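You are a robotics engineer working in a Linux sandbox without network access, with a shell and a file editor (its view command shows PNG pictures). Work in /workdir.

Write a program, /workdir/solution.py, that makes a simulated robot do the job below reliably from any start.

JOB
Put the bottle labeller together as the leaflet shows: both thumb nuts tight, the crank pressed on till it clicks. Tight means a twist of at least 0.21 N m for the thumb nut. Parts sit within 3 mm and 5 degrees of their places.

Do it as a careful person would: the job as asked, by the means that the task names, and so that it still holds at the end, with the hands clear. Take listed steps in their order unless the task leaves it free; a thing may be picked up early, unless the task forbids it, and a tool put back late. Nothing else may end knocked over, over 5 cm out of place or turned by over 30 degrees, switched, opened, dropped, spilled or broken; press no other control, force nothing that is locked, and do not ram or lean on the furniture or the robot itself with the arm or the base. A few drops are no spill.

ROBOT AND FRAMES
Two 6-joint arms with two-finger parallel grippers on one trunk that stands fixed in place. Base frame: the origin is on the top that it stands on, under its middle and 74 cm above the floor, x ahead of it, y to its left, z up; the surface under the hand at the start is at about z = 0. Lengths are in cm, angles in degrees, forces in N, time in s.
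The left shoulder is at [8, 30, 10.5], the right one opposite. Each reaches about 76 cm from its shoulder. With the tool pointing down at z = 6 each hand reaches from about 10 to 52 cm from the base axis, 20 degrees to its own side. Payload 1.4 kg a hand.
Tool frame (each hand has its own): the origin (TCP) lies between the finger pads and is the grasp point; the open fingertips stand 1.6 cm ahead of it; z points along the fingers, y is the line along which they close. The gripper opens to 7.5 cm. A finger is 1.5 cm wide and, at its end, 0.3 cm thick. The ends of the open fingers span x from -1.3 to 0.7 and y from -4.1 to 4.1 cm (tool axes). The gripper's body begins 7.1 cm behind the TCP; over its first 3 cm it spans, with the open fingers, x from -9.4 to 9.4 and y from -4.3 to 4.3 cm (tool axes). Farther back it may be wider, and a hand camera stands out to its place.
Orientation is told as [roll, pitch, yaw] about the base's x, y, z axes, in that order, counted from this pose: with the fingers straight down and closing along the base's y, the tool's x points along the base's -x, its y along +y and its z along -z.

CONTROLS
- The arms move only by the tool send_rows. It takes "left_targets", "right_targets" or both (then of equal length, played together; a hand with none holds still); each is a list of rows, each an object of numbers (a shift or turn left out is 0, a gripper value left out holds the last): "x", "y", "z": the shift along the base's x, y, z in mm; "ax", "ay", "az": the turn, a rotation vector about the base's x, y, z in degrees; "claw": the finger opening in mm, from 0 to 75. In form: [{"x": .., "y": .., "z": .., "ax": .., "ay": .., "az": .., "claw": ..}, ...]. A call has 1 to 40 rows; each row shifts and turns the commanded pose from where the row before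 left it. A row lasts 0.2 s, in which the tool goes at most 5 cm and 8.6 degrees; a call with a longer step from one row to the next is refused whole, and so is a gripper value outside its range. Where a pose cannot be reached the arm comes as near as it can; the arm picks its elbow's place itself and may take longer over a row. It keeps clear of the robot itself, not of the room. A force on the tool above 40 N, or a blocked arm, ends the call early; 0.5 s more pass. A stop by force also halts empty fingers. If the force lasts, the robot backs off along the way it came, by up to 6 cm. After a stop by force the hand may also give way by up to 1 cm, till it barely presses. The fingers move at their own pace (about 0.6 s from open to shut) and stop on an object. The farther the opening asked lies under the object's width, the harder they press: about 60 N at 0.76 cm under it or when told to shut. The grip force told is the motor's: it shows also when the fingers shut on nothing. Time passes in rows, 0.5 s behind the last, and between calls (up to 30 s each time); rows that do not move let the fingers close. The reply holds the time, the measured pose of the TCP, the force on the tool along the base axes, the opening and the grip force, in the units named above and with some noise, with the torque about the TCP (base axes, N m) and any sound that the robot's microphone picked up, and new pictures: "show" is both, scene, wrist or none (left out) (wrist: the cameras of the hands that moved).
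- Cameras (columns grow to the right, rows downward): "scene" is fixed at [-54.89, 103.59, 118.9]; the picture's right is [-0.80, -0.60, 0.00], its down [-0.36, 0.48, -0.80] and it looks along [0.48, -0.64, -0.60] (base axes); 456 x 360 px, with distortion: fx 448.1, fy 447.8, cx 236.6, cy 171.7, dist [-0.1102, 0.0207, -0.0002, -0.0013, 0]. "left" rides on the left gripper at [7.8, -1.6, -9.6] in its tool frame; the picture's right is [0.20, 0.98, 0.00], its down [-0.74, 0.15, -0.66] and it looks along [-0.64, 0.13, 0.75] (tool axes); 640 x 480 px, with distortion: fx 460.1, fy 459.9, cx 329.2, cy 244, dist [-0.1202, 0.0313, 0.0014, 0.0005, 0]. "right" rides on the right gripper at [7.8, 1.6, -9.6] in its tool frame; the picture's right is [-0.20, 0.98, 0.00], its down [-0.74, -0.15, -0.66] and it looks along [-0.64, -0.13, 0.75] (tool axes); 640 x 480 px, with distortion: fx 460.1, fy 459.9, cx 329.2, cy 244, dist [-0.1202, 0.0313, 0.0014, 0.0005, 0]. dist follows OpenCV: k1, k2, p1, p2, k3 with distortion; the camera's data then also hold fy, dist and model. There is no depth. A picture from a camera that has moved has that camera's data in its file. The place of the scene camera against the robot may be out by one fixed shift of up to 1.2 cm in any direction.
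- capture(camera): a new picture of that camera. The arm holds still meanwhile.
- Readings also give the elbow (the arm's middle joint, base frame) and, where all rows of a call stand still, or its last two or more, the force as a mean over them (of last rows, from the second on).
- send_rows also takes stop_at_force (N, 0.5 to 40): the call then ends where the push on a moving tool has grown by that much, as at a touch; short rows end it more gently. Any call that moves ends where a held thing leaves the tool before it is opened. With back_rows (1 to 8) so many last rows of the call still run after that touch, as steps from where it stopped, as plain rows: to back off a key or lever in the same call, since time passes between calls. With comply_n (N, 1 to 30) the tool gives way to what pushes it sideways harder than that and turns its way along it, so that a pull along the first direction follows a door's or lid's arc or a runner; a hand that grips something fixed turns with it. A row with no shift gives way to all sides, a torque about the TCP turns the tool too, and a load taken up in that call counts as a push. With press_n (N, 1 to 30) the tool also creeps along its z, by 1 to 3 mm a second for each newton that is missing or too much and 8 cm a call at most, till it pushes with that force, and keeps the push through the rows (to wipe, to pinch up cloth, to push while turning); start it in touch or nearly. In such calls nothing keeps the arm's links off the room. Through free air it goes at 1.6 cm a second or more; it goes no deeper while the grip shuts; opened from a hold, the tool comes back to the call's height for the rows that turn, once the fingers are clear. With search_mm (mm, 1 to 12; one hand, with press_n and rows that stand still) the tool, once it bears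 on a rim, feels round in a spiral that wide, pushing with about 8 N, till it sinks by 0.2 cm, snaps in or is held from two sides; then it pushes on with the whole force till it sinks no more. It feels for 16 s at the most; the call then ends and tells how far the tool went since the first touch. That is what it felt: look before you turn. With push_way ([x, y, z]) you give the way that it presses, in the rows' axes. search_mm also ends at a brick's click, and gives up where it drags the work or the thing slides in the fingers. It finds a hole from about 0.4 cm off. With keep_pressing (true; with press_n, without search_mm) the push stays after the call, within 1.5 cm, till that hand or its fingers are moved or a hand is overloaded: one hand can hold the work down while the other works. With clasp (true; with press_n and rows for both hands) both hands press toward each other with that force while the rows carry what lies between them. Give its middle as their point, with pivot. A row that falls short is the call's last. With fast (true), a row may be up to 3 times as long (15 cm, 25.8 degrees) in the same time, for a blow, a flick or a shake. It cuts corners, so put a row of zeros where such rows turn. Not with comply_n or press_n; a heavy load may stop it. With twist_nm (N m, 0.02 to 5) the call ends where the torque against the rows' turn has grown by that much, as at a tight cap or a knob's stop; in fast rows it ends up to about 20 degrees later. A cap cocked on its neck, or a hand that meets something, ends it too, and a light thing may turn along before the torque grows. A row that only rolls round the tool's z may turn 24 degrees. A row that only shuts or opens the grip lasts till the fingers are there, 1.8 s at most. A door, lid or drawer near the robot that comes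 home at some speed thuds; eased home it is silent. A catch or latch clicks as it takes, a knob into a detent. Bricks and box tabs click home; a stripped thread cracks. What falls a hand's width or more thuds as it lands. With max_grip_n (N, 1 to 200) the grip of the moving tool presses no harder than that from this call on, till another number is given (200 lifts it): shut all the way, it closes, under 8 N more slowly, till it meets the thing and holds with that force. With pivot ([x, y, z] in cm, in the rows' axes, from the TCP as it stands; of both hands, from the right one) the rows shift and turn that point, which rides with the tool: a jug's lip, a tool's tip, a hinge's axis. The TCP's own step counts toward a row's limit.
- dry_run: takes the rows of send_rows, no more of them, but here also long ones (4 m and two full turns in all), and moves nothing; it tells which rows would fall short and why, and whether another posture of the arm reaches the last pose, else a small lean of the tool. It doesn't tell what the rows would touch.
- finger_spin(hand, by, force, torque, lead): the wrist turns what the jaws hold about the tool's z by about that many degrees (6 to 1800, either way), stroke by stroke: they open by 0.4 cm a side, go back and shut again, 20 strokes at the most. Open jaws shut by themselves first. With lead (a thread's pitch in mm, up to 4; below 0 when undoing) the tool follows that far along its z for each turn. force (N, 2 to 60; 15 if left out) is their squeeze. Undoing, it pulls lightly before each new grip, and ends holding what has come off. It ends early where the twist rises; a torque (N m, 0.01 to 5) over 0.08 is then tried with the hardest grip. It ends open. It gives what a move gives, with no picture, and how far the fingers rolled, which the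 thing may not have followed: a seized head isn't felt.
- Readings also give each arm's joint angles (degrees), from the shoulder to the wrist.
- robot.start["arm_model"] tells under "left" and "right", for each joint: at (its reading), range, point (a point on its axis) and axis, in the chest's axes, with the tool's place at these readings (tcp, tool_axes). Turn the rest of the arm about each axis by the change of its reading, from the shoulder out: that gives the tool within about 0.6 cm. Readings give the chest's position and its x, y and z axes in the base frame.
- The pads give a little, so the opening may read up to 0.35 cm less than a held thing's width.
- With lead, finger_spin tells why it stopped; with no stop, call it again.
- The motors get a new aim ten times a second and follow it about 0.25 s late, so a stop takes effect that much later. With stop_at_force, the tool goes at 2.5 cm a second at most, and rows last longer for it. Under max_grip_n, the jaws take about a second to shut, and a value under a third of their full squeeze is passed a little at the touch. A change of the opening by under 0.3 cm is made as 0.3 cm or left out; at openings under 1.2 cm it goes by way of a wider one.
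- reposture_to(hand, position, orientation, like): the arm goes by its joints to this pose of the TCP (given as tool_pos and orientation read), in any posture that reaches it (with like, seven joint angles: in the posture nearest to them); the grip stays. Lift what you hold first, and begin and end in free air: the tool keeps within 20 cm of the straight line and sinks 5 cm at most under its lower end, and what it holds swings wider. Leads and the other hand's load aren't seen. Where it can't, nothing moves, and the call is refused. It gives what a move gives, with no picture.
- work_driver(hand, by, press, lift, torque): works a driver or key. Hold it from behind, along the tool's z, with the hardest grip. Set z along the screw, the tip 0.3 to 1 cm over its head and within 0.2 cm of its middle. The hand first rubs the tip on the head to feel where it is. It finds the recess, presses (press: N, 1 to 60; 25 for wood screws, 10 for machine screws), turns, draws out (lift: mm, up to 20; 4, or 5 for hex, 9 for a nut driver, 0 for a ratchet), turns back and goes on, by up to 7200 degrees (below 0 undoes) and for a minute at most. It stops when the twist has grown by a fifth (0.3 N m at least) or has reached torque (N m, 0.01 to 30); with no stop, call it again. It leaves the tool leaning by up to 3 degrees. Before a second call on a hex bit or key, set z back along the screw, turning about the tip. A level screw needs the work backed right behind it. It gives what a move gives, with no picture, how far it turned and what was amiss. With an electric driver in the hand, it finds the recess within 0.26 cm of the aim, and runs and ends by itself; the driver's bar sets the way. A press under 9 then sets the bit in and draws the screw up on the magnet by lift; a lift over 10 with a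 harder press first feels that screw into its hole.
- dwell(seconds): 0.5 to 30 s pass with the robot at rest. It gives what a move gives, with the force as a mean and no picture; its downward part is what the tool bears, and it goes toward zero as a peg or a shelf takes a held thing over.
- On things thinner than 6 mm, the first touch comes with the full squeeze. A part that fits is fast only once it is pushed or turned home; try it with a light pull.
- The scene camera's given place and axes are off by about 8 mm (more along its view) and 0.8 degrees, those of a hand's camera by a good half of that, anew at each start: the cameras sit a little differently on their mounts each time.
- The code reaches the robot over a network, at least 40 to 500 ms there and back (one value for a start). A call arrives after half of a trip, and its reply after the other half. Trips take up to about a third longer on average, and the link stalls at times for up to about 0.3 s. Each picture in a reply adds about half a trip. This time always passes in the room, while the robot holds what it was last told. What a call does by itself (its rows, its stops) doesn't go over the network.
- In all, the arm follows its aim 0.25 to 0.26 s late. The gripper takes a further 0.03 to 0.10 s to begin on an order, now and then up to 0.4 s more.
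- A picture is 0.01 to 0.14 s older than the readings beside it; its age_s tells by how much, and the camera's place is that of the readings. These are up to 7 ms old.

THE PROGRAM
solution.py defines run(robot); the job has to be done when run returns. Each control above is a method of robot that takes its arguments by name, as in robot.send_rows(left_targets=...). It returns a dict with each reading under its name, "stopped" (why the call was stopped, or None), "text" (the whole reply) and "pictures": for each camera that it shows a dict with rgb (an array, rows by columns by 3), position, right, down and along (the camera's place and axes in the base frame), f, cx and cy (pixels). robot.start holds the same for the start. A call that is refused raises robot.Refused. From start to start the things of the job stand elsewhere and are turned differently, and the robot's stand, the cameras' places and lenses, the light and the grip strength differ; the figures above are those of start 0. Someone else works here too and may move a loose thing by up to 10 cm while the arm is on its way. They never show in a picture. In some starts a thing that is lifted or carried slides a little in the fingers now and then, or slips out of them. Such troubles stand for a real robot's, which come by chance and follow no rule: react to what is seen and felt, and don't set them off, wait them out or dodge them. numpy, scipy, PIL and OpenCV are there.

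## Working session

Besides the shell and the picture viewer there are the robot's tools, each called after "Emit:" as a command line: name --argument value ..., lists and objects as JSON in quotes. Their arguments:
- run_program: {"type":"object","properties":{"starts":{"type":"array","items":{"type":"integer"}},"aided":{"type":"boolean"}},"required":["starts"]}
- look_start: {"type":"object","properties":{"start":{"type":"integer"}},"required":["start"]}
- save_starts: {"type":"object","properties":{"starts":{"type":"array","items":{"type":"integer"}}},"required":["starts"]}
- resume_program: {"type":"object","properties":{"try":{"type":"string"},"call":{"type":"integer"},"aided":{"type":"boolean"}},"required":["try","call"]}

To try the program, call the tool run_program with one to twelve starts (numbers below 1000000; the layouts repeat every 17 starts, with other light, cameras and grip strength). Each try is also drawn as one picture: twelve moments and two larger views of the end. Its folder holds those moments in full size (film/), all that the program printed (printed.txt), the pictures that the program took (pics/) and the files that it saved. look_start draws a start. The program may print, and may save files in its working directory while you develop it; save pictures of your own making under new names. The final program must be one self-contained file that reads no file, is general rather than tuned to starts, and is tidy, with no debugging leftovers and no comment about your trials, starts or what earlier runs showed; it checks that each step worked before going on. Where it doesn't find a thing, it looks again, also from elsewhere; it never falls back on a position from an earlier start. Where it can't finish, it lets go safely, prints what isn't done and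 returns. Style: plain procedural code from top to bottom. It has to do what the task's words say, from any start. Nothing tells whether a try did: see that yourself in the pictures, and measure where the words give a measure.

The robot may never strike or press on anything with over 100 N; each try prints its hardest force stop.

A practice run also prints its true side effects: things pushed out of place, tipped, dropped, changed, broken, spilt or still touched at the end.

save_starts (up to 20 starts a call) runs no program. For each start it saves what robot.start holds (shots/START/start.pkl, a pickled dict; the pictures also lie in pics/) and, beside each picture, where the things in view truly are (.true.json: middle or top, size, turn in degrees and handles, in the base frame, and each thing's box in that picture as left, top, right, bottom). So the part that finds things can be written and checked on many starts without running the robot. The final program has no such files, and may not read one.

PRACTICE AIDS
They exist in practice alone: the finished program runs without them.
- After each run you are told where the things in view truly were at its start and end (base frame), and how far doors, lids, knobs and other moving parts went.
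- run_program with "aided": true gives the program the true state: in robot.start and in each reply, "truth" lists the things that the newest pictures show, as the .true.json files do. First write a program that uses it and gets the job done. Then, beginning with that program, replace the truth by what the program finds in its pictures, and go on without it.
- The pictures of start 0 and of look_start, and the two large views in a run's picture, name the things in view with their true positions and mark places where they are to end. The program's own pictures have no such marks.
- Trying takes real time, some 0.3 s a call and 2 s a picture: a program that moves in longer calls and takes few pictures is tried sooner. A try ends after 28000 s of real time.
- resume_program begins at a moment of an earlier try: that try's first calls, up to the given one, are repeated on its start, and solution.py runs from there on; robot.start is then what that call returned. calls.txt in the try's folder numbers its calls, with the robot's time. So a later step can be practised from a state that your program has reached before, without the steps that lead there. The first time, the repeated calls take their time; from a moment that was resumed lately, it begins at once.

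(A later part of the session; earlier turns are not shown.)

```bash
cd /workdir && cat build.sh && ./build.sh && wc -l src/*.py solution.py && cat hooks.py | head -80
```

```text
#!/bin/bash
cd /workdir; cat src/*.py hooks.py "$@" > solution.py; python -c "import ast;ast.parse(open('solution.py').read())"; python -m pyflakes solution.py 2>/dev/null; wc -l solution.py
2140 solution.py
    25 src/00_head.py
   145 src/10_arm.py
    75 src/20_shapes.py
   124 src/30_space.py
   165 src/40_moves.py
   244 src/50_seeing.py
   293 src/60_finding.py
   264 src/70_looking.py
   257 src/80_planning.py
   489 src/85_handling.py
  2140 solution.py
  4221 total


# ---------------------------------------------------------------- DEV
import pickle, time, traceback, copy
_LOG, _PICS, _N = [], [], [0]
def _fmt(k, v):
    if isinstance(v, np.ndarray) and v.shape == (6,): v = v * [10, 10, 10, 57.3, 57.3, 57.3]; return k + '=[' + ' '.join('%.1f' % x for x in v) + ']'
    if isinstance(v, np.ndarray): return k + '=[' + ' '.join('%.2f' % x for x in v.ravel()) + ']'
    if isinstance(v, (float, np.floating)): return '%s=%.2f' % (k, v)
    return '%s=%s' % (k, v)
def note(tag, name, view=None, items=(), **k):
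    line = '%4d %6.0f %s %s ' % (_N[0], STATE['reply']['time_s'], tag, name) + ' '.join(_fmt(a, b) for a, b in k.items())
    if view is not None:
        line += ' pic%d' % view['id']; _PICS[view['id']].setdefault('items', []).extend(items)
    open('log.txt', 'a').write(line + '\n')
_make_view = make_view
def make_view(hand, picture):
    v = _make_view(hand, picture); v['id'] = len(_PICS)
    _PICS.append(dict(hand=hand, picture={**picture, 'rgb': cv2.imencode('.jpg', picture['rgb'], [1, 97, cv2.IMWRITE_JPEG_SAMPLING_FACTOR, cv2.IMWRITE_JPEG_SAMPLING_FACTOR_444])[1]}, width=v['width'], call=_N[0],
                      load=v['load'] and dict(name=v['load']['name'], pose=v['load']['pose'].copy()), things=dict(THINGS)))
    return v
class _Robot:
    def __init__(s, r): s.r = r; s.start = r.start; s.Refused = r.Refused
    def __getattr__(s, n):
        def f(**k):
            if time.time() - _T0[0] > globals().get('_LIMIT', 4500): raise RuntimeError('dev time limit')
            _N[0] += 1; r = getattr(s.r, n)(**k)
            _LOG.append(dict(n=_N[0], control=n, args=k, aim={h: ARM[h]['aim'].copy() for h in ARM}, reply={a: b for a, b in r.items() if a != 'pictures'}))
            extra = {a: b for a, b in r.items() if b is not None and not a.startswith(('left_', 'right_', 'chest', 'left joints', 'right joints')) and a not in ('time_s', 'text', 'pictures', 'truth')}
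            if extra and n != 'capture': open('log.txt', 'a').write('%4d ! %s\n' % (_N[0], extra))
            return r
        return f
def _dump(robot):
    pickle.dump(dict(log=_LOG, pics=_PICS, arm={h: {k: v for k, v in a.items() if k != 'view'} for h, a in ARM.items()}, things=THINGS, wall=STATE['wall'], snap=_SNAP), open('dev.pkl', 'wb'))
_SNAP, _RESUME = {}, None
_mount = mount
def _state():
    return pickle.dumps(dict(arm={h: {k: ({a: b for a, b in v.items() if a in ('hand', 'f', 'c', 'width', 'load', 'q', 'inside', 'T', 'tool')} if k == 'view' else v) for k, v in a.items()} for h, a in ARM.items()},
        things=THINGS, state={k: v for k, v in STATE.items() if k not in ('robot', 'reply', 'sightings')}))
def mount(name):
    if not any(a['load'] for a in ARM.values()): _SNAP[name, _N[0]] = _state()
    note('mount', name, real=time.time() - _T0[0]); _dump(None)
    _mount(name)
_T0 = [0]
def _resumed(robot):
    import zlib, base64
    name, n, blob = _RESUME; S = pickle.loads(zlib.decompress(base64.b64decode(blob))); _N[0] = n
    ARM.update(S['arm']); THINGS.update(S['things']); STATE.update(S['state'], robot=robot, reply=robot.start, shunned=[])
    left = list(SEATS)[list(SEATS).index(name):]
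    left = [n for n in left if n not in globals().get('_SKIP', ())][:globals().get('_COUNT', 99)]
    while left and managed(mount, globals().get('_TRIES', 5), left[0]): left.pop(0)
    for hand in ARM: managed(park, 2, hand)
    print('left', left)
_run = run
def run(robot):
    t0 = _T0[0] = time.time()
    try: (_resumed if _RESUME else _run)(_Robot(robot))
    except Exception: print(traceback.format_exc()[-1500:])
    finally: _dump(robot); print('real %.0f s, cpu %.0f s, %d MB, %d calls, %d pics' % (time.time() - t0, time.process_time(), __import__('resource').getrusage(0).ru_maxrss // 1024, _N[0], len(_PICS)))
```

```bash
cd /workdir && cat src/00_head.py src/10_arm.py src/20_shapes.py src/30_space.py
```

```text
"""Puts the bottle labeller together, in the order of its leaflet.

Lengths are in cm and angles in radians. Things are found by fitting the edges of their shapes to the
pictures of the hand cameras; the same pictures calibrate the arms against the deck and the boards.
"""
from itertools import product

import cv2
import numpy as np
from numpy.linalg import inv, norm
from scipy.optimize import least_squares
from scipy.spatial import ConvexHull
from scipy.spatial.transform import Rotation

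DOWN = np.diag([-1.0, 1.0, -1.0])
UP = np.array([0.0, 0.0, 1.0])
MIDDLE = np.array([32.0, 0.0, 0.0])
JOINT_LOW = np.array([-140, -80, 32, -88, -84, -118])
JOINT_HIGH = np.array([140, 112, 165, 88, 84, 118])
PARKED = {'right': np.radians([-22, -18, 88, 78, 0, 0]), 'left': np.radians([35, -18, 88, 78, 0, 0])}
LIFT, PULL = np.radians([0, -1, 0, 0, 0, 0]), np.radians([0, -1, 1.3, -0.3, 0, 0])
RANDOM = np.random.default_rng(0)
ARM, THINGS, STATE = {}, {}, {}


# ---------------------------------------------------------------- arms

def turn(v):
    return cv2.Rodrigues(np.asarray(v, float))[0]


def turn_of(R):
    return Rotation.from_matrix(R).as_rotvec()


def about(axis, a):
    """Rotations about a coordinate axis, for one angle or an array of angles."""
    a = np.asarray(a, float)
    R = np.zeros(a.shape + (3, 3))
    i, j = (axis + 1) % 3, (axis + 2) % 3
    R[..., axis, axis] = 1
    R[..., i, i] = R[..., j, j] = np.cos(a)
    R[..., j, i] = np.sin(a)
    R[..., i, j] = -np.sin(a)
    return R


def frame(R=np.eye(3), t=(0, 0, 0)):
    R, t = np.asarray(R, float), np.asarray(t, float)
    T = np.zeros(np.broadcast_shapes(R.shape[:-2], t.shape[:-1]) + (4, 4))
    T[..., :3, :3], T[..., :3, 3], T[..., 3, 3] = R, t, 1
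    return T


def shift(x=0.0, y=0.0, z=0.0):
    return frame(t=(x, y, z))


def apply(T, P):
    return P @ np.swapaxes(T[..., :3, :3], -1, -2) + (T[:3, 3] if T.ndim == 2 else T[..., None, :3, 3])


def nudged(T, x, pivot):
    """The frame T shifted by x[:3] and turned by x[3:] about the pivot."""
    R = turn(x[3:])
    return frame(R, pivot + x[:3] - R @ pivot) @ T


def unit(v):
    return v / (norm(v, axis=-1, keepdims=True) + 1e-12)


def set_up_arm(hand, start):
    model = start['arm_model'][hand]
    at = np.radians(model['at'])
    point = np.array(model['point']) + start['chest position']
    tcp = np.array(model['tcp']) + start['chest position']
    axes = np.array(model['tool_axes'])
    upper, fore = point[3] - point[1], point[4] - point[3]
    wrist = point[6] + axes[2] * ((point[5] - point[6]) @ axes[2])
    ARM[hand] = dict(
        base=np.r_[point[0, :2], point[1, 2]], out=norm((point[1] - point[0])[:2]),
        upper=norm(upper), fore=norm(fore), drop=norm(wrist - point[4]),
        tool=axes @ (tcp - wrist), bend=at[1] + at[3] - np.arccos(fore[2] / norm(fore)),
        fix=np.zeros(18), load=None)
    told = inv(read_pose(hand)) @ camera_pose(start['pictures'][hand])
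    ARM[hand].update(aim=joints(hand), told=told, mount=told)


def forward(hand, q):
    """The tool's frame, and points and axes of the joints, for joint angles as they are read."""
    a = ARM[hand]
    q = np.asarray(q, float)
    spin = about(2, q[..., 0])
    out, side, up = spin[..., 0], spin[..., 1], spin[..., 2]

    def link(length, angle):
        return length * (np.sin(angle)[..., None] * out + np.cos(angle)[..., None] * up)

    shoulder = a['base'] + a['out'] * out
    elbow = shoulder + link(a['upper'], q[..., 1])
    knuckle = elbow + link(a['fore'], q[..., 1] + q[..., 2] - a['bend'])
    pitch = q[..., 1] + q[..., 2] + q[..., 3]
    wrist = knuckle + link(a['drop'], pitch)
    R4 = spin @ about(1, pitch)
    R = R4 @ about(0, q[..., 4]) @ about(2, q[..., 5])
    points = np.stack([a['base'] + 0 * out, shoulder, elbow, knuckle, wrist, wrist], -2)
    axes = np.stack([up, side, side, side, R4[..., 0], R[..., 2]], -2)
    return frame(R, wrist + R @ a['tool']), points, axes


def inverse(hand, T):
    """Joint angles for a tool frame (or an array of them), and their margin to the limits in degrees."""
    a = ARM[hand]
    R = T[..., :3, :3]
    w = T[..., :3, 3] - R @ a['tool'] - a['base']
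    q1 = np.arctan2(w[..., 1], w[..., 0])
    L = about(2, -q1) @ R
    q5 = -np.arcsin(np.clip(L[..., 1, 2], -1, 1))
    q6 = np.arctan2(L[..., 1, 0], L[..., 1, 1])
    pitch = np.arctan2(L[..., 0, 2], L[..., 2, 2]) % (2 * np.pi)
    r = np.hypot(w[..., 0], w[..., 1]) - a['out'] - a['drop'] * np.sin(pitch)
    z = w[..., 2] - a['drop'] * np.cos(pitch)
    c = (r * r + z * z - a['upper'] ** 2 - a['fore'] ** 2) / (2 * a['upper'] * a['fore'])
    e = np.arccos(np.clip(c, -1, 1))
    q2 = np.arctan2(r, z) - np.arctan2(a['fore'] * np.sin(e), a['upper'] + a['fore'] * np.cos(e))
    q = np.stack([q1, q2, e + a['bend'], pitch - q2 - e - a['bend'], q5, q6], -1)
    margin = np.minimum(np.degrees(q) - JOINT_LOW, JOINT_HIGH - np.degrees(q)).min(-1)
    return q, np.where(np.abs(c) < 1, margin, -99.0)


def camera_pose(picture):
    axes = np.array([picture['right'], picture['down'], picture['along']]).T
    return frame(Rotation.from_matrix(axes).as_matrix(), picture['position'])


def read_pose(hand):
    reply = STATE['reply']
    R = Rotation.from_euler('xyz', reply[hand + '_orientation'], degrees=True).as_matrix()
    return frame(R @ DOWN, reply[hand + '_tool_pos'])


def joints(hand):
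    return inverse(hand, read_pose(hand))[0]


def opening(hand):
    return STATE['reply'][hand + '_gripper_width']


def base_fix(hand):
    return nudged(np.eye(4), ARM[hand]['fix'][6:12], MIDDLE)


def tool_fix(hand):
    return nudged(np.eye(4), ARM[hand]['fix'][12:], np.zeros(3))


def true_pose(hand, q=None):
    """Where the tool truly is, by the calibration, when the joints read q."""
    q = joints(hand) if q is None else q
    return base_fix(hand) @ forward(hand, q + ARM[hand]['fix'][:6])[0] @ tool_fix(hand)


def solve(hand, T):
    """Joint readings that put the tool truly at T, and their margin to the limits."""
    q, margin = inverse(hand, inv(base_fix(hand)) @ T @ inv(tool_fix(hand)))
    q = q - ARM[hand]['fix'][:6]
    room = np.minimum(np.degrees(q) - JOINT_LOW, JOINT_HIGH - np.degrees(q)).min(-1)
    return q, np.where(margin > -99, room, -99.0)


# ---------------------------------------------------------------- shapes
# A shape is made of upright cylinders (x, y, r, z0, z1) and boxes (x0, x1, y0, y1, z0, z1).
# Rings (x, y, r, z) and slots (x0, x1, y0, y1, z) are the rims of its holes.
# Its colour is two tints and their tolerance, and the range of its brightness, all against the table's white.
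# Its ups are those of its own directions that may point upward where it lies, the likeliest first.
# A shape that is easily mistaken has a least score of its own at which it counts as found.

def bore(r, height, y=0.0):
    return [(0, y, r, 0), (0, y, r, height)]


def leaning(*angles):
    return [(np.sin(a), 0, np.cos(a)) for a in np.radians(angles)]


BLACK, WHITE = (0.0, -0.04, 0.19, -9, -0.55), (0.01, 0.02, 0.13, -0.8, 9)
BOARD = (-12.8, 12.8, -12.8, 12.8, 0, 0.8)
SHAPES = {
    'deck': dict(
        box=[(-7.97, 7.97, -12.55, 12.55, 0.08, 1.6), (-0.63, 4.71, -11.88, -10.16, 1.6, 2.98),
             (3.08, 4.02, -4.99, -4.05, 1.6, 6.93)],
        cyl=[(-4.97, y, 0.39, 1.6, 7.87) for y in (0.39, -3.21, -10.42)]
        + [(-4.97, -6.82, 0.69, 1.6, 6.82), (-4.97, -6.82, 0.38, 6.82, 8.89), (1.83, 7.18, 0.58, 1.6, 7.85),
           (1.83, 7.18, 0.38, 7.85, 9.5), (3.55, -4.52, 0.45, 6.93, 8.12)],
        slot=[(0, 4.08, -11.32, -10.72, 2.98)], step=0.3),
    'left board': dict(box=[BOARD], step=0.4),
    'right board': dict(box=[BOARD], step=0.4),
    'holders': dict(
        box=[(-10.9, -7.1, y - 0.4, y + 0.4, 0.8, 1.6) for y in (-1.6, 5.4)]
        + [(x - 0.3, x + 0.3, y - 0.4, y + 0.4, 1.6, 2.2) for x in (-10.6, -7.4) for y in (-1.6, 5.4)]
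        + [(x - 0.3, x + 0.3, -11, -7, 0.8, 1.8) for x in (6.9, 8.1)] + [(9.5, 10.5, -0.8, 0.2, 0.8, 2.0)],
        cyl=[(x, y, 0.33, 0.8, 2.2) for x, y in ((-1, -5.8), (-1.5, 2.3), (-1, 9.2), (5.8, -0.4))]),
    'leaflet': dict(box=[(0, 32.4, -21, 21, -0.4, 0)], step=0.6),
    'reel plate': dict(cyl=[(0, 0, 5, 0, 0.4), (0, 0, 1.85, 0.4, 2.2)], ring=bore(0.63, 2.2),
                       colour=(-0.47, -0.88, 0.25, -9, 9), ups=leaning(0, 12, 155, 180, 30, 50, 70, 110, 132)),
    'label reel': dict(cyl=[(0, 0, 2.9, 0, 4.5)], ring=bore(1.9, 4.5) + bore(2.13, 4.5),
                       colour=(0.06, 0.2, 0.14, -1, 9), ups=leaning(0, 14, 90)),
    'reel cover': dict(cyl=[(0, 0, 1.85, 0, 0.6), (0, 0, 4, 0.6, 0.9), (0, 0, 1.29, 0.9, 2.2)], ring=bore(0.63, 2.2),
                       colour=BLACK, ups=leaning(0, 14, 155, 180, 32, 52, 72, 110, 132)),
    'thumb nut': dict(cyl=[(0, 0, 0.8, 0, 0.58), (0, 0, 1.51, 0.64, 1.28), (0, 0, 1.39, 0.58, 1.4)],
                      ring=bore(0.46, 1.4), colour=(0.31, 1.3, 0.25, -9, 9), ups=leaning(0, 180, 22, 45, 90, 160)),
    'guide roller': dict(cyl=[(0, 0, 1.1, 0.08, 4.92), (0, 0, 1.01, 0, 5)], ring=bore(0.55, 5), colour=WHITE,
                         least=0.5, ups=leaning(0, 90, 65, 45, 20)),
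    'press roller': dict(cyl=[(0, 0, 1.6, 0.08, 4.92), (0, 0, 1.51, 0, 5)], ring=bore(0.55, 5),
                         colour=(1.0, 1.25, 0.22, -9, 9), ups=leaning(0, 90, 65, 45, 20)),
    'bridge bar': dict(box=[(-1.3, 1.3, -6.8, 6.8, 0, 0.8)],
                       ring=[r for y in (-5.4, -1.8, 1.8, 5.4) for r in bore(0.46, 0.8, y)],
                       colour=(1.5, 0.88, 0.25, -9, 9), ups=[(0, 0, 1), (0, 0.15, 1), (0, 0.4, 1), (1, 0, 0)]),
    'peel plate': dict(box=[(-2, 2, -0.25, 0.25, 0, 5.6)],
                       ups=[(0, 0, 1), (0, 1, 0), (1, 0, 0), (0.35, 1, 0), (0, 1, 0.35), (0, 1, 1)]),
    'winding spool': dict(cyl=[(0, 0, 2.6, 0, 0.3), (0, 0, 1.75, 0.3, 5.1), (0, 0, 2.6, 5.1, 5.4)],
                          slot=[(-0.54, 0.54, -0.54, 0.54, z) for z in (0, 5.4)],
                          colour=(-0.68, 0.15, 0.2, -9, 9), ups=leaning(0, 14, 90)),
    'crank': dict(cyl=[(0, 0, 1.2, 0, 1.9), (4, 0, 0.76, 1.8, 4.45)], box=[(0, 4.76, -0.64, 0.64, 1.2, 1.8)],
                  ring=[(0, 0, 0.48, 0)], colour=BLACK,
                  ups=[(0.1, 1, 0), (0.1, -1, 0), (-0.35, 0, 1), (0.6, 0, -1)]),
}
HELD_ON_BOARD = {'bridge bar': shift(-9, 2, 1.6), 'peel plate': frame(about(2, np.pi / 2), (7.5, -9, 0.8))}

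# The parts in the leaflet's order: x, y and z of the seat on the deck, and the height at which the part enters.
SEATS = {
    'reel plate': (1.83, 7.18, 1.6, 9.5), 'label reel': (1.83, 7.18, 2.0, 9.5), 'reel cover': (1.83, 7.18, 5.9, 9.5),
    'thumb nut 1': (1.83, 7.18, 8.1, 9.5), 'guide roller 1': (-4.97, 0.39, 1.6, 7.9),
    'guide roller 2': (-4.97, -3.21, 1.6, 7.9), 'press roller': (-4.97, -10.42, 1.6, 7.9),
    'bridge bar': (-4.97, -5.015, 6.8, 8.9), 'thumb nut 2': (-4.97, -6.82, 7.6, 8.9),
    'peel plate': (2.04, -11.02, 1.6, 3.0), 'winding spool': (3.55, -4.52, 1.6, 8.15), 'crank': (3.55, -4.52, 7.0, 8.15)}
# How the crank may turn on its shaft, and how the peel plate may lean in its slot.
PLAY = {'crank': frame(about(2, np.radians(np.arange(-16, 17, 4)))),
        'peel plate': shift(z=0.7) @ frame(about(0, np.radians(np.arange(-6, 7, 1.5)))) @ shift(z=-0.7)}
HOVER = 1.6
LEAD = 0.125
TIGHT = 0.21
FOUND, SEEN, SURE, CLEAR = 0.33, 0.42, 0.5, 0.58


# ---------------------------------------------------------------- free space

def shape_of(name):
    return SHAPES[name.rstrip(' 12')]


def corners(shape):
    """Points round the rims of a shape's solids."""
    if 'corners' not in shape:
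        points = []
        for x, y, r, z0, z1 in shape.get('cyl', []):
            a = np.linspace(0, 2 * np.pi, 8 + 4 * int(r), endpoint=False)
            points += [(x + r * np.cos(b), y + r * np.sin(b), z) for b in a for z in (z0, z1)]
        for x0, x1, y0, y1, z0, z1 in shape.get('box', []):
            points += [(x, y, z) for x in np.linspace(x0, x1, 3) for y in np.linspace(y0, y1, 5) for z in (z0, z1)]
        shape['corners'] = np.array(points)
    return shape['corners']


def middle_of(shape):
    return (corners(shape).min(0) + corners(shape).max(0)) / 2


def centre(name):
    return apply(THINGS[name], middle_of(shape_of(name)))


def seat(name):
    return THINGS['deck'] @ shift(*SEATS[name][:3])


def entry_of(name):
    """How far over its seat a part is as it enters."""
    return SEATS[name][3] - SEATS[name][2]


def off_seat(name, T):
    """How far a part's axis is beside and over where it belongs, and how far it leans."""
    T, middle = inv(seat(name)) @ T, middle_of(shape_of(name)) * UP
    off, level = apply(T, middle) - middle, (T @ handling(name)['same'])[:, 2, 2].max()
    return norm(off[:2]), off[2], np.arccos(np.clip(level, -1, 1))


def yaw_of(T):
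    return np.arctan2(T[..., 1, 0], T[..., 0, 0])


def gap_to_shape(shape, Q):
    gaps = []
    for x, y, r, z0, z1 in shape.get('cyl', []):
        gaps.append(np.c_[np.hypot(Q[:, 0] - x, Q[:, 1] - y) - r, np.maximum(z0 - Q[:, 2], Q[:, 2] - z1)])
    for box in shape.get('box', []):
        gaps.append(np.maximum(box[0::2] - Q, Q - box[1::2]))
    return np.min([norm(np.maximum(g, 0), axis=1) + np.minimum(g.max(1), 0) for g in gaps], 0)


def gap_to_things(P, skip=(), table=True):
    """Distance from each point to the table and to the things on it, exact up to 6 cm."""
    flat = P.reshape(-1, 3)
    gaps = flat[:, 2] - (STATE['unseen height'] if table else -20)
    for name, T in THINGS.items():
        if name not in skip:
            rim = apply(T, corners(shape_of(name)))
            low = np.flatnonzero(flat[:, 2] < rim[:, 2].max() + 6)
            near = low[(np.abs(flat[low, :2] - rim[:, :2].mean(0)) < np.ptp(rim[:, :2], axis=0) / 2 + 7).all(1)]
            if len(near):
                gaps[near] = np.minimum(gaps[near], gap_to_shape(shape_of(name), apply(inv(T), flat[near])))
    return gaps.reshape(P.shape[:-1])


def gap_to_room(P):
    """Distance to the walls on the right, to the posts and feet of the robot and to where the leaflet may be."""
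    x, y, z = P[..., 0], P[..., 1], P[..., 2]
    gaps = [y + 70, np.maximum(y - STATE['wall'], 27 - x), np.hypot(x - 1, y) - 7]
    for arm in ARM.values():
        ahead, aside = np.abs(x - arm['base'][0]), np.abs(y - arm['base'][1])
        gaps.append(np.maximum(np.hypot(ahead, aside) - 6.5, z - 15))
        gaps.append(np.maximum(np.maximum(ahead - 4.9, aside - 11.8), z - 6.8))
    if 'leaflet' not in THINGS:
        gaps.append(np.maximum(0.8 * (47 - x) + 0.58 * z, -37 - y))
    return np.min(gaps, 0)


def finger_balls():
    """Balls (x, y, z, r) that fill one finger, whose pad lies in the plane y = 0."""
    balls, z = [], 1.45
    while z > -7:
        r = np.interp(-z, [-1.6, 1.1, 5], [0.15, 0.39, 1.2])
        back = np.interp(-z, [-1.6, 1.3, 3.1, 5, 6.5], [-0.3, -3.0, -4.7, -7.6, -9.4])
        count = int((0.68 - back) / max(0.4, 1.7 * r)) + 1
        balls += [(x, r, z, r + 0.03 * (1.45 - z)) for x in np.linspace(back + r, 0.68 - r, count)]
        z -= max(0.4, 1.5 * r)
    return np.array(balls)


FINGER_BALLS = finger_balls()
BODY_BALLS = np.array([(x, y, -9.0, 2.3) for x in (-7.6, -4.4, -1.2) for y in (-3, 0, 3)]
                      + [(-4.4, 0, -13, 3.8), (-4.4, 0, -17, 4.2)])


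def hand_balls(hand, width):
    finger = FINGER_BALLS + (0, width / 2, 0, 0)
    eye = ARM[hand]['mount'][:3, 3]
    stalk = [np.r_[eye + (0.5, 0, -0.5), 2.2], np.r_[eye - (2.5, 0, 0), 1.2], np.r_[eye - (5, 0, 0), 1.2]]
    return np.vstack([finger, finger * (1, -1, 1, 1), BODY_BALLS, stalk])


def clearance(hand, q, width, skip=(), load=None):
    """The least gap round the hand, and round the points of its load, at each of the postures q."""
    balls = hand_balls(hand, width)
    if load is not None:
        balls = np.vstack([balls, np.c_[load, np.zeros(len(load))]])
    P = apply(true_pose(hand, q), balls[:, :3])
    _, links, axes = forward(hand, q)
    shoulder, upper = links[:, None, 1], links[:, None, 2] - links[:, None, 1]
    along = np.clip(((P - shoulder) * upper).sum(-1) / (upper * upper).sum(-1), 0, 1)
    to_arm = norm(P - shoulder - along[..., None] * upper, axis=-1) - 4
    gaps = np.minimum(np.minimum(gap_to_things(P, skip), gap_to_room(P)), to_arm) - balls[:, 3]
    motors = np.stack([links[:, 3], links[:, 4] - 6 * axes[:, 4]], 1)
    to_motors = np.minimum(gap_to_things(motors, skip), gap_to_room(motors)).min(1) - 4.8
    to_axis = 0.4 * (norm((links[:, 4] - links[:, 0])[:, :2], axis=1) - 7)
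    return np.min([gaps.min(1), to_motors, to_axis], 0)
```

```bash
cd /workdir && cat src/40_moves.py src/50_seeing.py
```

```text
# ---------------------------------------------------------------- moving

class Trouble(Exception):
    """A step did not go as planned; the scene has to be looked at again."""


def call(control, **arguments):
    try:
        STATE['reply'] = getattr(STATE['robot'], control)(**arguments)
    except STATE['robot'].Refused as refusal:
        raise Trouble('a move was refused: %s' % refusal)
    heard = str(STATE['reply'].get('heard'))
    snap, pop = max(heard.rfind('snap'), heard.rfind('click')), heard.rfind('pop')
    if snap != pop:
        STATE['clicked'] = snap > pop
    return STATE['reply']


def send(hand, path, claw=None, **options):
    """Plays a path of joint aims as rows. Returns whether it ran to its end."""
    path = np.vstack([ARM[hand]['aim'], path])
    T = forward(hand, path)[0]
    steps = np.c_[10 * np.diff(T[:, :3, 3], axis=0),
                  np.degrees(turn_of(T[1:, :3, :3] @ np.swapaxes(T[:-1, :3, :3], 1, 2)))]
    rows = [dict(zip(('x', 'y', 'z', 'ax', 'ay', 'az'), step.tolist())) for step in steps]
    if claw is not None:
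        rows[0]['claw'] = float(np.clip(10 * claw, 0, 75))
    for first in range(0, len(rows), 40):
        reply = call('send_rows', **{hand + '_targets': rows[first:first + 40]}, **options)
        if reply['stopped'] or any('out of reach' in key for key in reply):
            ARM[hand]['aim'] = joints(hand)
            return False
    ARM[hand]['aim'] = path[-1]
    return True


def set_claw(hand, width, **options):
    send(hand, [ARM[hand]['aim']] * 2, claw=width, **options)


def paced(hand, knots):
    """A path through these postures, in rows that start and end gently."""
    dense = np.vstack([np.linspace(a, b, 12)[1:] for a, b in zip(knots[:-1], knots[1:])])
    dense = np.vstack([knots[0], dense])
    T = forward(hand, dense)[0]
    swing = norm(turn_of(T[1:, :3, :3] @ np.swapaxes(T[:-1, :3, :3], 1, 2)), axis=1)
    effort = np.maximum(norm(np.diff(T[:, :3, 3], axis=0), axis=1) / 2.0, swing / 0.085)
    effort = np.r_[0, np.cumsum(np.maximum(effort, np.abs(np.diff(dense, axis=0)).max(1) / 0.085) + 1e-6)]
    s = np.linspace(0, 1, int(1.1 * effort[-1]) + 3)[1:]
    s = (s * s * (3 - 2 * s) + s) / 2 * effort[-1]
    return np.stack([np.interp(s, effort, column) for column in dense.T], 1)


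def load_points(hand):
    load = ARM[hand]['load']
    if load:
        rim = corners(shape_of(load['name']))
        return apply(load['pose'], np.vstack([rim, rim[::3] * (0.5, 0.5, 1), rim[:2] * (0, 0, 1)]))


def postures_near(hand, q, count=24):
    """Postures round about q, most of them higher: the tool shifted as it is, or the arm lifted and drawn in."""
    shifts = unit(UP + RANDOM.normal(0, 0.7, (count, 3))) * RANDOM.uniform(3, 12, (count, 1))
    shifted, margin = solve(hand, frame(t=shifts) @ true_pose(hand, q))
    drawn = q + RANDOM.uniform(0, 20, (count, 1)) * LIFT + RANDOM.uniform(0, 30, (count, 1)) * PULL
    near = np.vstack([shifted[margin > -99], drawn + RANDOM.normal(0, 0.1, (count, 6))])
    return RANDOM.permutation(np.clip(near, np.radians(JOINT_LOW + 2), np.radians(JOINT_HIGH - 2)))


def route(hand, goal, width):
    """A path to the goal posture that keeps clear of everything known, or None."""
    start, load = ARM[hand]['aim'], load_points(hand)
    ends = np.array([start, goal])
    end_gaps, end_places = clearance(hand, ends, width, load=load), forward(hand, ends)[0][:, :3, 3]

    def is_free(*knots):
        path = paced(hand, knots)
        away = norm(forward(hand, path)[0][:, None, :3, 3] - end_places, axis=2)
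        needed = np.minimum(wanted, (end_gaps + 0.15 * away).min(1) - 0.2)
        return (clearance(hand, path, width, load=load) >= needed).all()

    for wanted in (1.8, 1.2, 0.6):
        for a, b in sorted(product((0, 6, 13, 24), repeat=2), key=sum):
            if is_free(start, start + a * LIFT, goal + b * LIFT, goal):
                return paced(hand, [start, start + a * LIFT, goal + b * LIFT, goal])
        exits = [[q for q in postures_near(hand, end) if is_free(end, q)][:10] for end in ends]
        pairs = sorted(product(*exits), key=lambda pair: norm(np.diff([start, *pair, goal], axis=0), axis=1).sum())
        for detour in (False, True):
            for a, b in pairs:
                knots = [a, postures_near(hand, (a + b) / 2, 1)[0], b] if detour else [a, b]
                if is_free(*knots):
                    return paced(hand, [start, *knots, goal])


def travel(hand, goal, width=None):
    """Goes to a posture. The fingers close to the width before it, or open to it afterwards."""
    if width and width < opening(hand) - 0.3:
        set_claw(hand, width)
    path = route(hand, goal, opening(hand))
    if path is None:
        raise Trouble('no free way for the %s hand' % hand)
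    if not send(hand, path):
        raise Trouble('the %s hand was stopped on its way' % hand)
    if width and width > opening(hand) + 0.3:
        set_claw(hand, width)


def aimed(hand):
    return true_pose(hand, ARM[hand]['aim'])


def slide(hand, T, pace=1.0, **options):
    """Moves the aim in a straight line to the true pose T."""
    here = aimed(hand)
    way = change(here, T, here[:3, 3])
    count = int(max(norm(way[:3]) / pace, norm(way[3:]) / 0.05)) + 1
    q, margin = solve(hand, np.array([nudged(here, way * (i + 1) / count, here[:3, 3]) for i in range(count)]))
    if margin.min() < -1.5:
        raise Trouble('the %s hand cannot reach that far' % hand)
    if not send(hand, q, **options):
        raise Trouble('the %s hand was stopped' % hand)


def miss(hand, T, point):
    """The shift and turn that would take the tool to T, as they show at a point that rides with the tool."""
    here = true_pose(hand)
    return change(here, T, apply(here, point))


def correct(hand, x, point, pace=0.5):
    slide(hand, nudged(aimed(hand), x, apply(aimed(hand), point)), pace)


def push(hand, depth):
    correct(hand, np.r_[0, 0, -depth, 0, 0, 0], np.zeros(3), 0.3)


def home_in(hand, T, way, heights, point=np.zeros(3)):
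    """Goes to each of the heights over T, along the way, making up for what the soft joints fall short."""
    for height in heights:
        x = miss(hand, shift(*height * way) @ T, point)
        along = x[:3] @ way * way
        correct(hand, np.r_[along + 0.8 * (x[:3] - along), 0.6 * x[3:]], point)


def rise(hand, way=UP, least=2.0):
    """Backs off along the way till the hand and its load are clear of things, as far as the arm reaches."""
    here, heights = aimed(hand), np.arange(0.5, 14, 0.5)
    q, margin = solve(hand, frame(t=heights[:, None] * way) @ here)
    count = np.argmin(np.r_[margin > 0, False])
    if count:
        gaps = clearance(hand, q[:count], opening(hand), load=load_points(hand))
        last = np.argmax(np.minimum(gaps, 1.5) - 9 * (heights[:count] < least) + 0.001 * np.minimum(heights[:count], least))
        slide(hand, shift(*heights[last] * way) @ here, 0.6)


def park(hand):
    if np.abs(ARM[hand]['aim'] - PARKED[hand]).max() > 0.05:
        travel(hand, PARKED[hand])


def make_room(hand):
    park('left' if hand == 'right' else 'right')


# ---------------------------------------------------------------- seeing

WIDTH, HEIGHT = 700, 530
LEVELS = 4096
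FINGER_EDGES = [[(0.68, 0.29, 1.56), (0.68, 0.78, -1.1), (0.68, 2.42, -5.05)],
                [(0.55, 0, 1.6), (-0.25, 0, 1.58), (-0.5, 0, 1.42), (-1.45, 0, 0.48), (-3.0, 0.06, -1.28),
                 (-4.65, 0.2, -3.08)]]
FINGER_PIECES = [
    [(x, y, 1.6) for x in (0.68, -0.3) for y in (0, 0.29)] + [(x, y, -1.1) for x in (0.68, -2.9) for y in (0, 0.78)],
    [(x, y, -1.1) for x in (0.68, -2.9) for y in (0, 0.78)] + [(x, 2.65, -5.5) for x in (0.68, -6.8)]
    + [(x, y, -7.2) for x in (0.68, -8.2) for y in (0.3, 2.65)]]
BODY_PIECE = [(x, y, z) for x in (-9.4, 1.0) for y in (-6, 6) for z in (-6.3, -10)]
HULLS = [np.unique(ConvexHull(p).equations.round(5), axis=0) for p in FINGER_PIECES + [BODY_PIECE]]


def make_view(hand, picture):
    """An undistorted picture as brightness and two tints, with the state of the hand that took it."""
    f, cx, cy = picture['f'], picture['cx'], picture['cy']
    lens = np.array([[f, 0, cx], [0, picture['fy'], cy], [0, 0, 1]])
    ideal = np.array([[f, 0, cx + 30], [0, f, cy + 25], [0, 0, 1]])
    mx, my = cv2.initUndistortRectifyMap(lens, np.array(picture['dist']), None, ideal, (WIDTH, HEIGHT), cv2.CV_32FC1)
    rgb = cv2.remap(picture['rgb'], mx, my, cv2.INTER_CUBIC, borderMode=cv2.BORDER_REPLICATE)
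    r, g, b = cv2.split(np.log(cv2.GaussianBlur(rgb.astype(np.float32), (0, 0), 0.8) + 20))
    image = np.dstack([(r + g + b) / 3, 1.5 * (r - g), 1.5 * ((r + g) / 2 - b)])
    rows, columns = picture['rgb'].shape[:2]
    view = dict(hand=hand, f=f, c=ideal[:2, 2], width=opening(hand), load=ARM[hand]['load'],
                q=inverse(hand, camera_pose(picture) @ inv(ARM[hand]['told']))[0],
                image=(LEVELS * image).astype(np.int16),
                inside=(mx > 3) & (my > 3) & (mx < columns - 4) & (my < rows - 4))
    place_view(view)
    return view


def place_view(view):
    view['tool'] = true_pose(view['hand'], view['q'])
    view['T'] = view['tool'] @ ARM[view['hand']]['mount']


def look(hand):
    return make_view(hand, STATE['robot'].capture(camera=hand)['pictures'][hand])


def project(view, P):
    c = (P - view['T'][:3, 3]) @ view['T'][:3, :3]
    return view['f'] * c[..., :2] / np.maximum(c[..., 2:], 0.5) + view['c']


def shades(view):
    return view['image'].astype(np.float32) / LEVELS


def halved(image):
    return image[1::2, 1::2].copy()


def pixel(image, u):
    """The values of an image, or of a halved one, at the pixels u, and zero outside it."""
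    column, row, step = np.rint(u[..., 0]).astype(int), np.rint(u[..., 1]).astype(int), HEIGHT // len(image)
    inside = (column >= 0) & (column < WIDTH) & (row >= 0) & (row < HEIGHT)
    return image[row * inside // step, column * inside // step] * inside


def segment(a, b, step):
    a, b = np.array(a, float), np.array(b, float)
    count = max(2, int(norm(b - a) / step))
    return np.c_[a + (np.arange(count)[:, None] + 0.5) / count * (b - a), np.tile(unit(b - a), (count, 1))]


def circle(x, y, r, z, step):
    a = np.linspace(0, 2 * np.pi, max(12, int(2 * np.pi * r / step)), endpoint=False)
    return np.c_[x + r * np.cos(a), y + r * np.sin(a), z + 0 * a, -np.sin(a), np.cos(a), 0 * a]


def edges(shape, eye):
    """Points and tangents along a shape's sharp edges, and along its round sides as seen from the eye."""
    step = shape.get('step', 0.2)
    if 'edges' not in shape:
        found = [circle(x, y, r, z, step) for x, y, r, *ends in shape.get('cyl', []) + shape.get('ring', [])
                 for z in ends]
        for x0, x1, y0, y1, *ends in shape.get('box', []) + shape.get('slot', []):
            rim = [(x0, y0), (x1, y0), (x1, y1), (x0, y1)]
            found += [segment(rim[i - 1] + (z,), rim[i] + (z,), step) for i in range(4) for z in ends]
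            found += [segment(p + (ends[0],), p + (ends[1],), step) for p in rim if len(ends) == 2]
        shape['edges'] = np.vstack(found)
    found = [shape['edges']]
    for x, y, r, z0, z1 in shape.get('cyl', []):
        away = np.hypot(eye[0] - x, eye[1] - y)
        for side in (-1, 1) if away > r else ():
            a = np.arctan2(eye[1] - y, eye[0] - x) + side * np.arccos(r / away)
            foot = (x + r * np.cos(a), y + r * np.sin(a))
            found.append(segment(foot + (z0,), foot + (z1,), step))
    return np.vstack(found)


def behind_shape(shape, Q, eye, shrink):
    """Which of the points Q the shape hides from the eye, all in the shape's frame."""
    D, hidden = eye - Q + 1e-9, np.zeros(len(Q), bool)
    for x, y, r, z0, z1 in shape.get('cyl', []):
        p, a = Q[:, :2] - (x, y), (D[:, :2] ** 2).sum(1)
        b = (p * D[:, :2]).sum(1) / a
        half = np.sqrt(np.maximum(b * b - ((p * p).sum(1) - (r - shrink) ** 2) / a, 0))
        low, high = (z0 + shrink - Q[:, 2]) / D[:, 2], (z1 - shrink - Q[:, 2]) / D[:, 2]
        enter = np.maximum(np.maximum(-b - half, np.minimum(low, high)), 0)
        hidden |= enter < np.minimum(np.minimum(-b + half, np.maximum(low, high)), 1)
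    for box in shape.get('box', []):
        low, high = (np.add(box[0::2], shrink) - Q) / D, (np.subtract(box[1::2], shrink) - Q) / D
        hidden |= np.maximum(np.minimum(low, high).max(1), 0) < np.minimum(np.maximum(low, high).min(1), 1)
    return hidden


def behind_hand(hand, width, Q):
    """Which of the points Q, in the tool's frame, the hand hides from its own camera."""
    eye, hidden = ARM[hand]['mount'][:3, 3], np.zeros(len(Q), bool)
    for hull, side, out in [(h, s, width / 2) for h in HULLS[:2] for s in (-1, 1)] + [(HULLS[2], 1, 0)]:
        p, e = Q * (1, side, 1) - (0, out, 0), eye * (1, side, 1) - (0, out, 0)
        rate = (e - p) @ hull[:, :3].T + 1e-9
        s = (0.08 - p @ hull[:, :3].T - hull[:, 3]) / rate
        hidden |= np.maximum(np.where(rate < 0, s, 0).max(1), 0) < np.minimum(np.where(rate > 0, s, 1).min(1), 1)
    return hidden


def behind_things(view, P, name):
    """Which of the points P are hidden by things other than the named one."""
    eye, hidden = view['T'][:3, 3], np.zeros(len(P), bool)
    others = dict(THINGS)
    if view['load']:
        others[view['load']['name']] = view['tool'] @ view['load']['pose']
    u = project(view, P)
    for other, T in others.items():
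        if other != name and len(P):
            box = project(view, apply(T, corners(shape_of(other))))
            near = ((u > box.min(0) - 15) & (u < box.max(0) + 15)).all(1) & ~hidden
            if near.any():
                hidden[near] = behind_shape(shape_of(other), apply(inv(T), P[near]), apply(inv(T), eye), 0.12)
    return hidden


def own_edges(view, name, T):
    """Points and tangents of the edges that the thing itself does not hide; fewer where they point at the eye."""
    eye = apply(inv(T), view['T'][:3, 3])
    E = edges(shape_of(name), eye)
    across = norm(np.cross(E[:, 3:], unit(E[:, :3] - eye)), axis=1)
    E = E[1.5 * across > 0.618 * np.arange(len(E)) % 1]
    E = E[~behind_shape(shape_of(name), E[:, :3], eye, 0.012)]
    return apply(T, E[:, :3]), E[:, 3:] @ T[:3, :3].T


def normals(view, P, tangents):
    u = project(view, P)
    return u, unit((project(view, P + 0.01 * tangents) - u)[..., ::-1] * (-1, 1))


def outline(view, name, T):
    """The edge points of a thing that should show in a view, their pixels and their normals there."""
    P, tangents = own_edges(view, name, T)
    u, n = normals(view, P, tangents)
    shows = pixel(view['inside'], u) & ((P - view['T'][:3, 3]) @ view['T'][:3, 2] > 2)
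    shows[shows] = ~behind_hand(view['hand'], view['width'], apply(inv(view['tool']), P[shows]))
    shows[shows] = ~behind_things(view, P[shows], name)
    return P[shows], u[shows], n[shows]


def match(view, u, n, reach, faint=0.04):
    """Offsets along the normals to the nearest clear edge in the picture, and how clear each is."""
    s = np.arange(-int(reach) - 2, int(reach) + 3, dtype=np.float32)
    profile = 0
    for aside in (-1.2, 0, 1.2):
        at = (u[:, None] + s[:, None] * n[:, None] + aside * (n[:, ::-1] * (1, -1))[:, None]).astype(np.float32)
        profile = profile + cv2.remap(view['image'], at[..., 0], at[..., 1], cv2.INTER_LINEAR,
                                      borderMode=cv2.BORDER_REPLICATE) / (3 * LEVELS)
    slope = norm(profile[:, 2:] - profile[:, :-2], axis=2) / 2
    a, b, c, s = slope[:, :-2], slope[:, 1:-1], slope[:, 2:], s[2:-2]
    merit = ((b >= a) & (b > c)) * b / (b + faint) * np.exp(-0.5 * (s / (0.7 * reach)) ** 2)
    best = np.arange(len(u)), merit.argmax(1)
    a, b, c = a[best], b[best], c[best]
    offset = s[best[1]] + np.clip(0.5 * (a - c) / (a - 2 * b + c - 1e-9), -0.5, 0.5)
    return offset, (merit[best] > 0) * b * b / (b * b + 0.02 ** 2)


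def slopes(view, P, n, pivot):
    """How far each edge moves along its normal in the picture, per shift and turn about the pivot."""
    c = (P - view['T'][:3, 3]) @ view['T'][:3, :3]
    g = view['f'] / c[:, 2:] * np.c_[n, -(n * c[:, :2]).sum(1) / c[:, 2]] @ view['T'][:3, :3].T
    return np.c_[g, np.cross(P - pivot, g)]


def change(A, B, pivot):
    """The shift and turn about the pivot that take frame A to frame B."""
    M = B @ inv(A)
    return np.concatenate([apply(M, pivot) - pivot, turn_of(M[:3, :3])])


def fit(name, T, views, reaches, spread, slack=1.5, axes=np.eye(3)):
    """Refines a thing's pose on its edges in the views.

    The spread is how far the pose may be off, as six deviations along the axes. Each view may also
    be off by some pixels of slack. Returns the pose, the share of edges found, their number and the
    information that they give.
    """
    middle, first, size = middle_of(shape_of(name)), T, 6 + 2 * len(views)
    stiff = np.diag(np.r_[spread, np.repeat(slack * np.ones(len(views)), 2)] ** -2.0)
    stiff[:6, :6] = np.kron(np.eye(2), axes) @ stiff[:6, :6] @ np.kron(np.eye(2), axes.T)
    offsets = np.zeros((len(views), 2))
    for reach in reaches:
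        pivot, rows, misses, weights = apply(T, middle), [], [], []
        for i, view in enumerate(views):
            P, u, n = outline(view, name, T)
            if len(P) > 3:
                miss, weight = match(view, u + offsets[i], n, reach)
                row = np.zeros((len(P), size))
                row[:, :6], row[:, 6 + 2 * i:8 + 2 * i] = slopes(view, P, n, pivot), n
                rows.append(row), misses.append(miss), weights.append(weight)
        if not rows:
            return T, 0.0, 0, np.zeros((6, 6))
        J, miss, weight = np.vstack(rows), np.concatenate(misses), np.concatenate(weights)
        drift, x = np.r_[change(first, T, pivot), offsets.ravel()], np.zeros(size)
        for _ in range(5):
            w = weight / (1 + ((miss - J @ x) / (0.35 * reach)) ** 2) ** 2 / max(1.5, 0.5 * reach) ** 2
            information = J.T @ (J * w[:, None])
            x = np.linalg.solve(information + stiff, J.T @ (w * miss) - stiff @ drift)
        T, offsets = nudged(T, x[:6], pivot), offsets + x[6:].reshape(-1, 2)
    share = np.mean(weight * np.exp(-0.5 * (miss - J @ x) ** 2))
    return T, share, len(miss), information[:6, :6]


def fit_mount(view, mount):
    """Refines where the camera sits on its hand, on the edges of the fingers. Also returns the share of edges found."""
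    lines = [(np.array(line) + (0, view['width'] / 2, 0)) * (1, side, 1) for line in FINGER_EDGES for side in (-1, 1)]
    E = np.vstack([segment(a, b, 0.1) for line in lines for a, b in zip(line[:-1], line[1:])])
    told = ARM[view['hand']]['told']
    stiff = np.diag(np.repeat([0.5, 0.005], 3) ** -2.0)
    for reach in (40, 30, 20, 12, 8, 5, 3, 2, 2):
        camera, eye = dict(view, T=mount), mount[:3, 3]
        u, n = normals(camera, E[:, :3], E[:, 3:])
        shows = (u[:, 0] > 40) & (u[:, 0] < WIDTH - 40) & (u[:, 1] < HEIGHT - 40)
        miss, weight = match(camera, u[shows], n[shows], reach, faint=0.25)
        J, x = -slopes(camera, E[shows, :3], n[shows], eye), np.zeros(6)
        for _ in range(8):
            w = weight / (1 + ((miss - J @ x) / (0.3 * reach)) ** 2) ** 2 / (0.8 * reach) ** 2
            x = np.linalg.solve(J.T @ (J * w[:, None]) + stiff, J.T @ (w * miss) - stiff @ change(told, mount, eye))
        mount = nudged(mount, x, eye)
    return mount, np.mean(np.abs(miss - J @ x) < 1)
```

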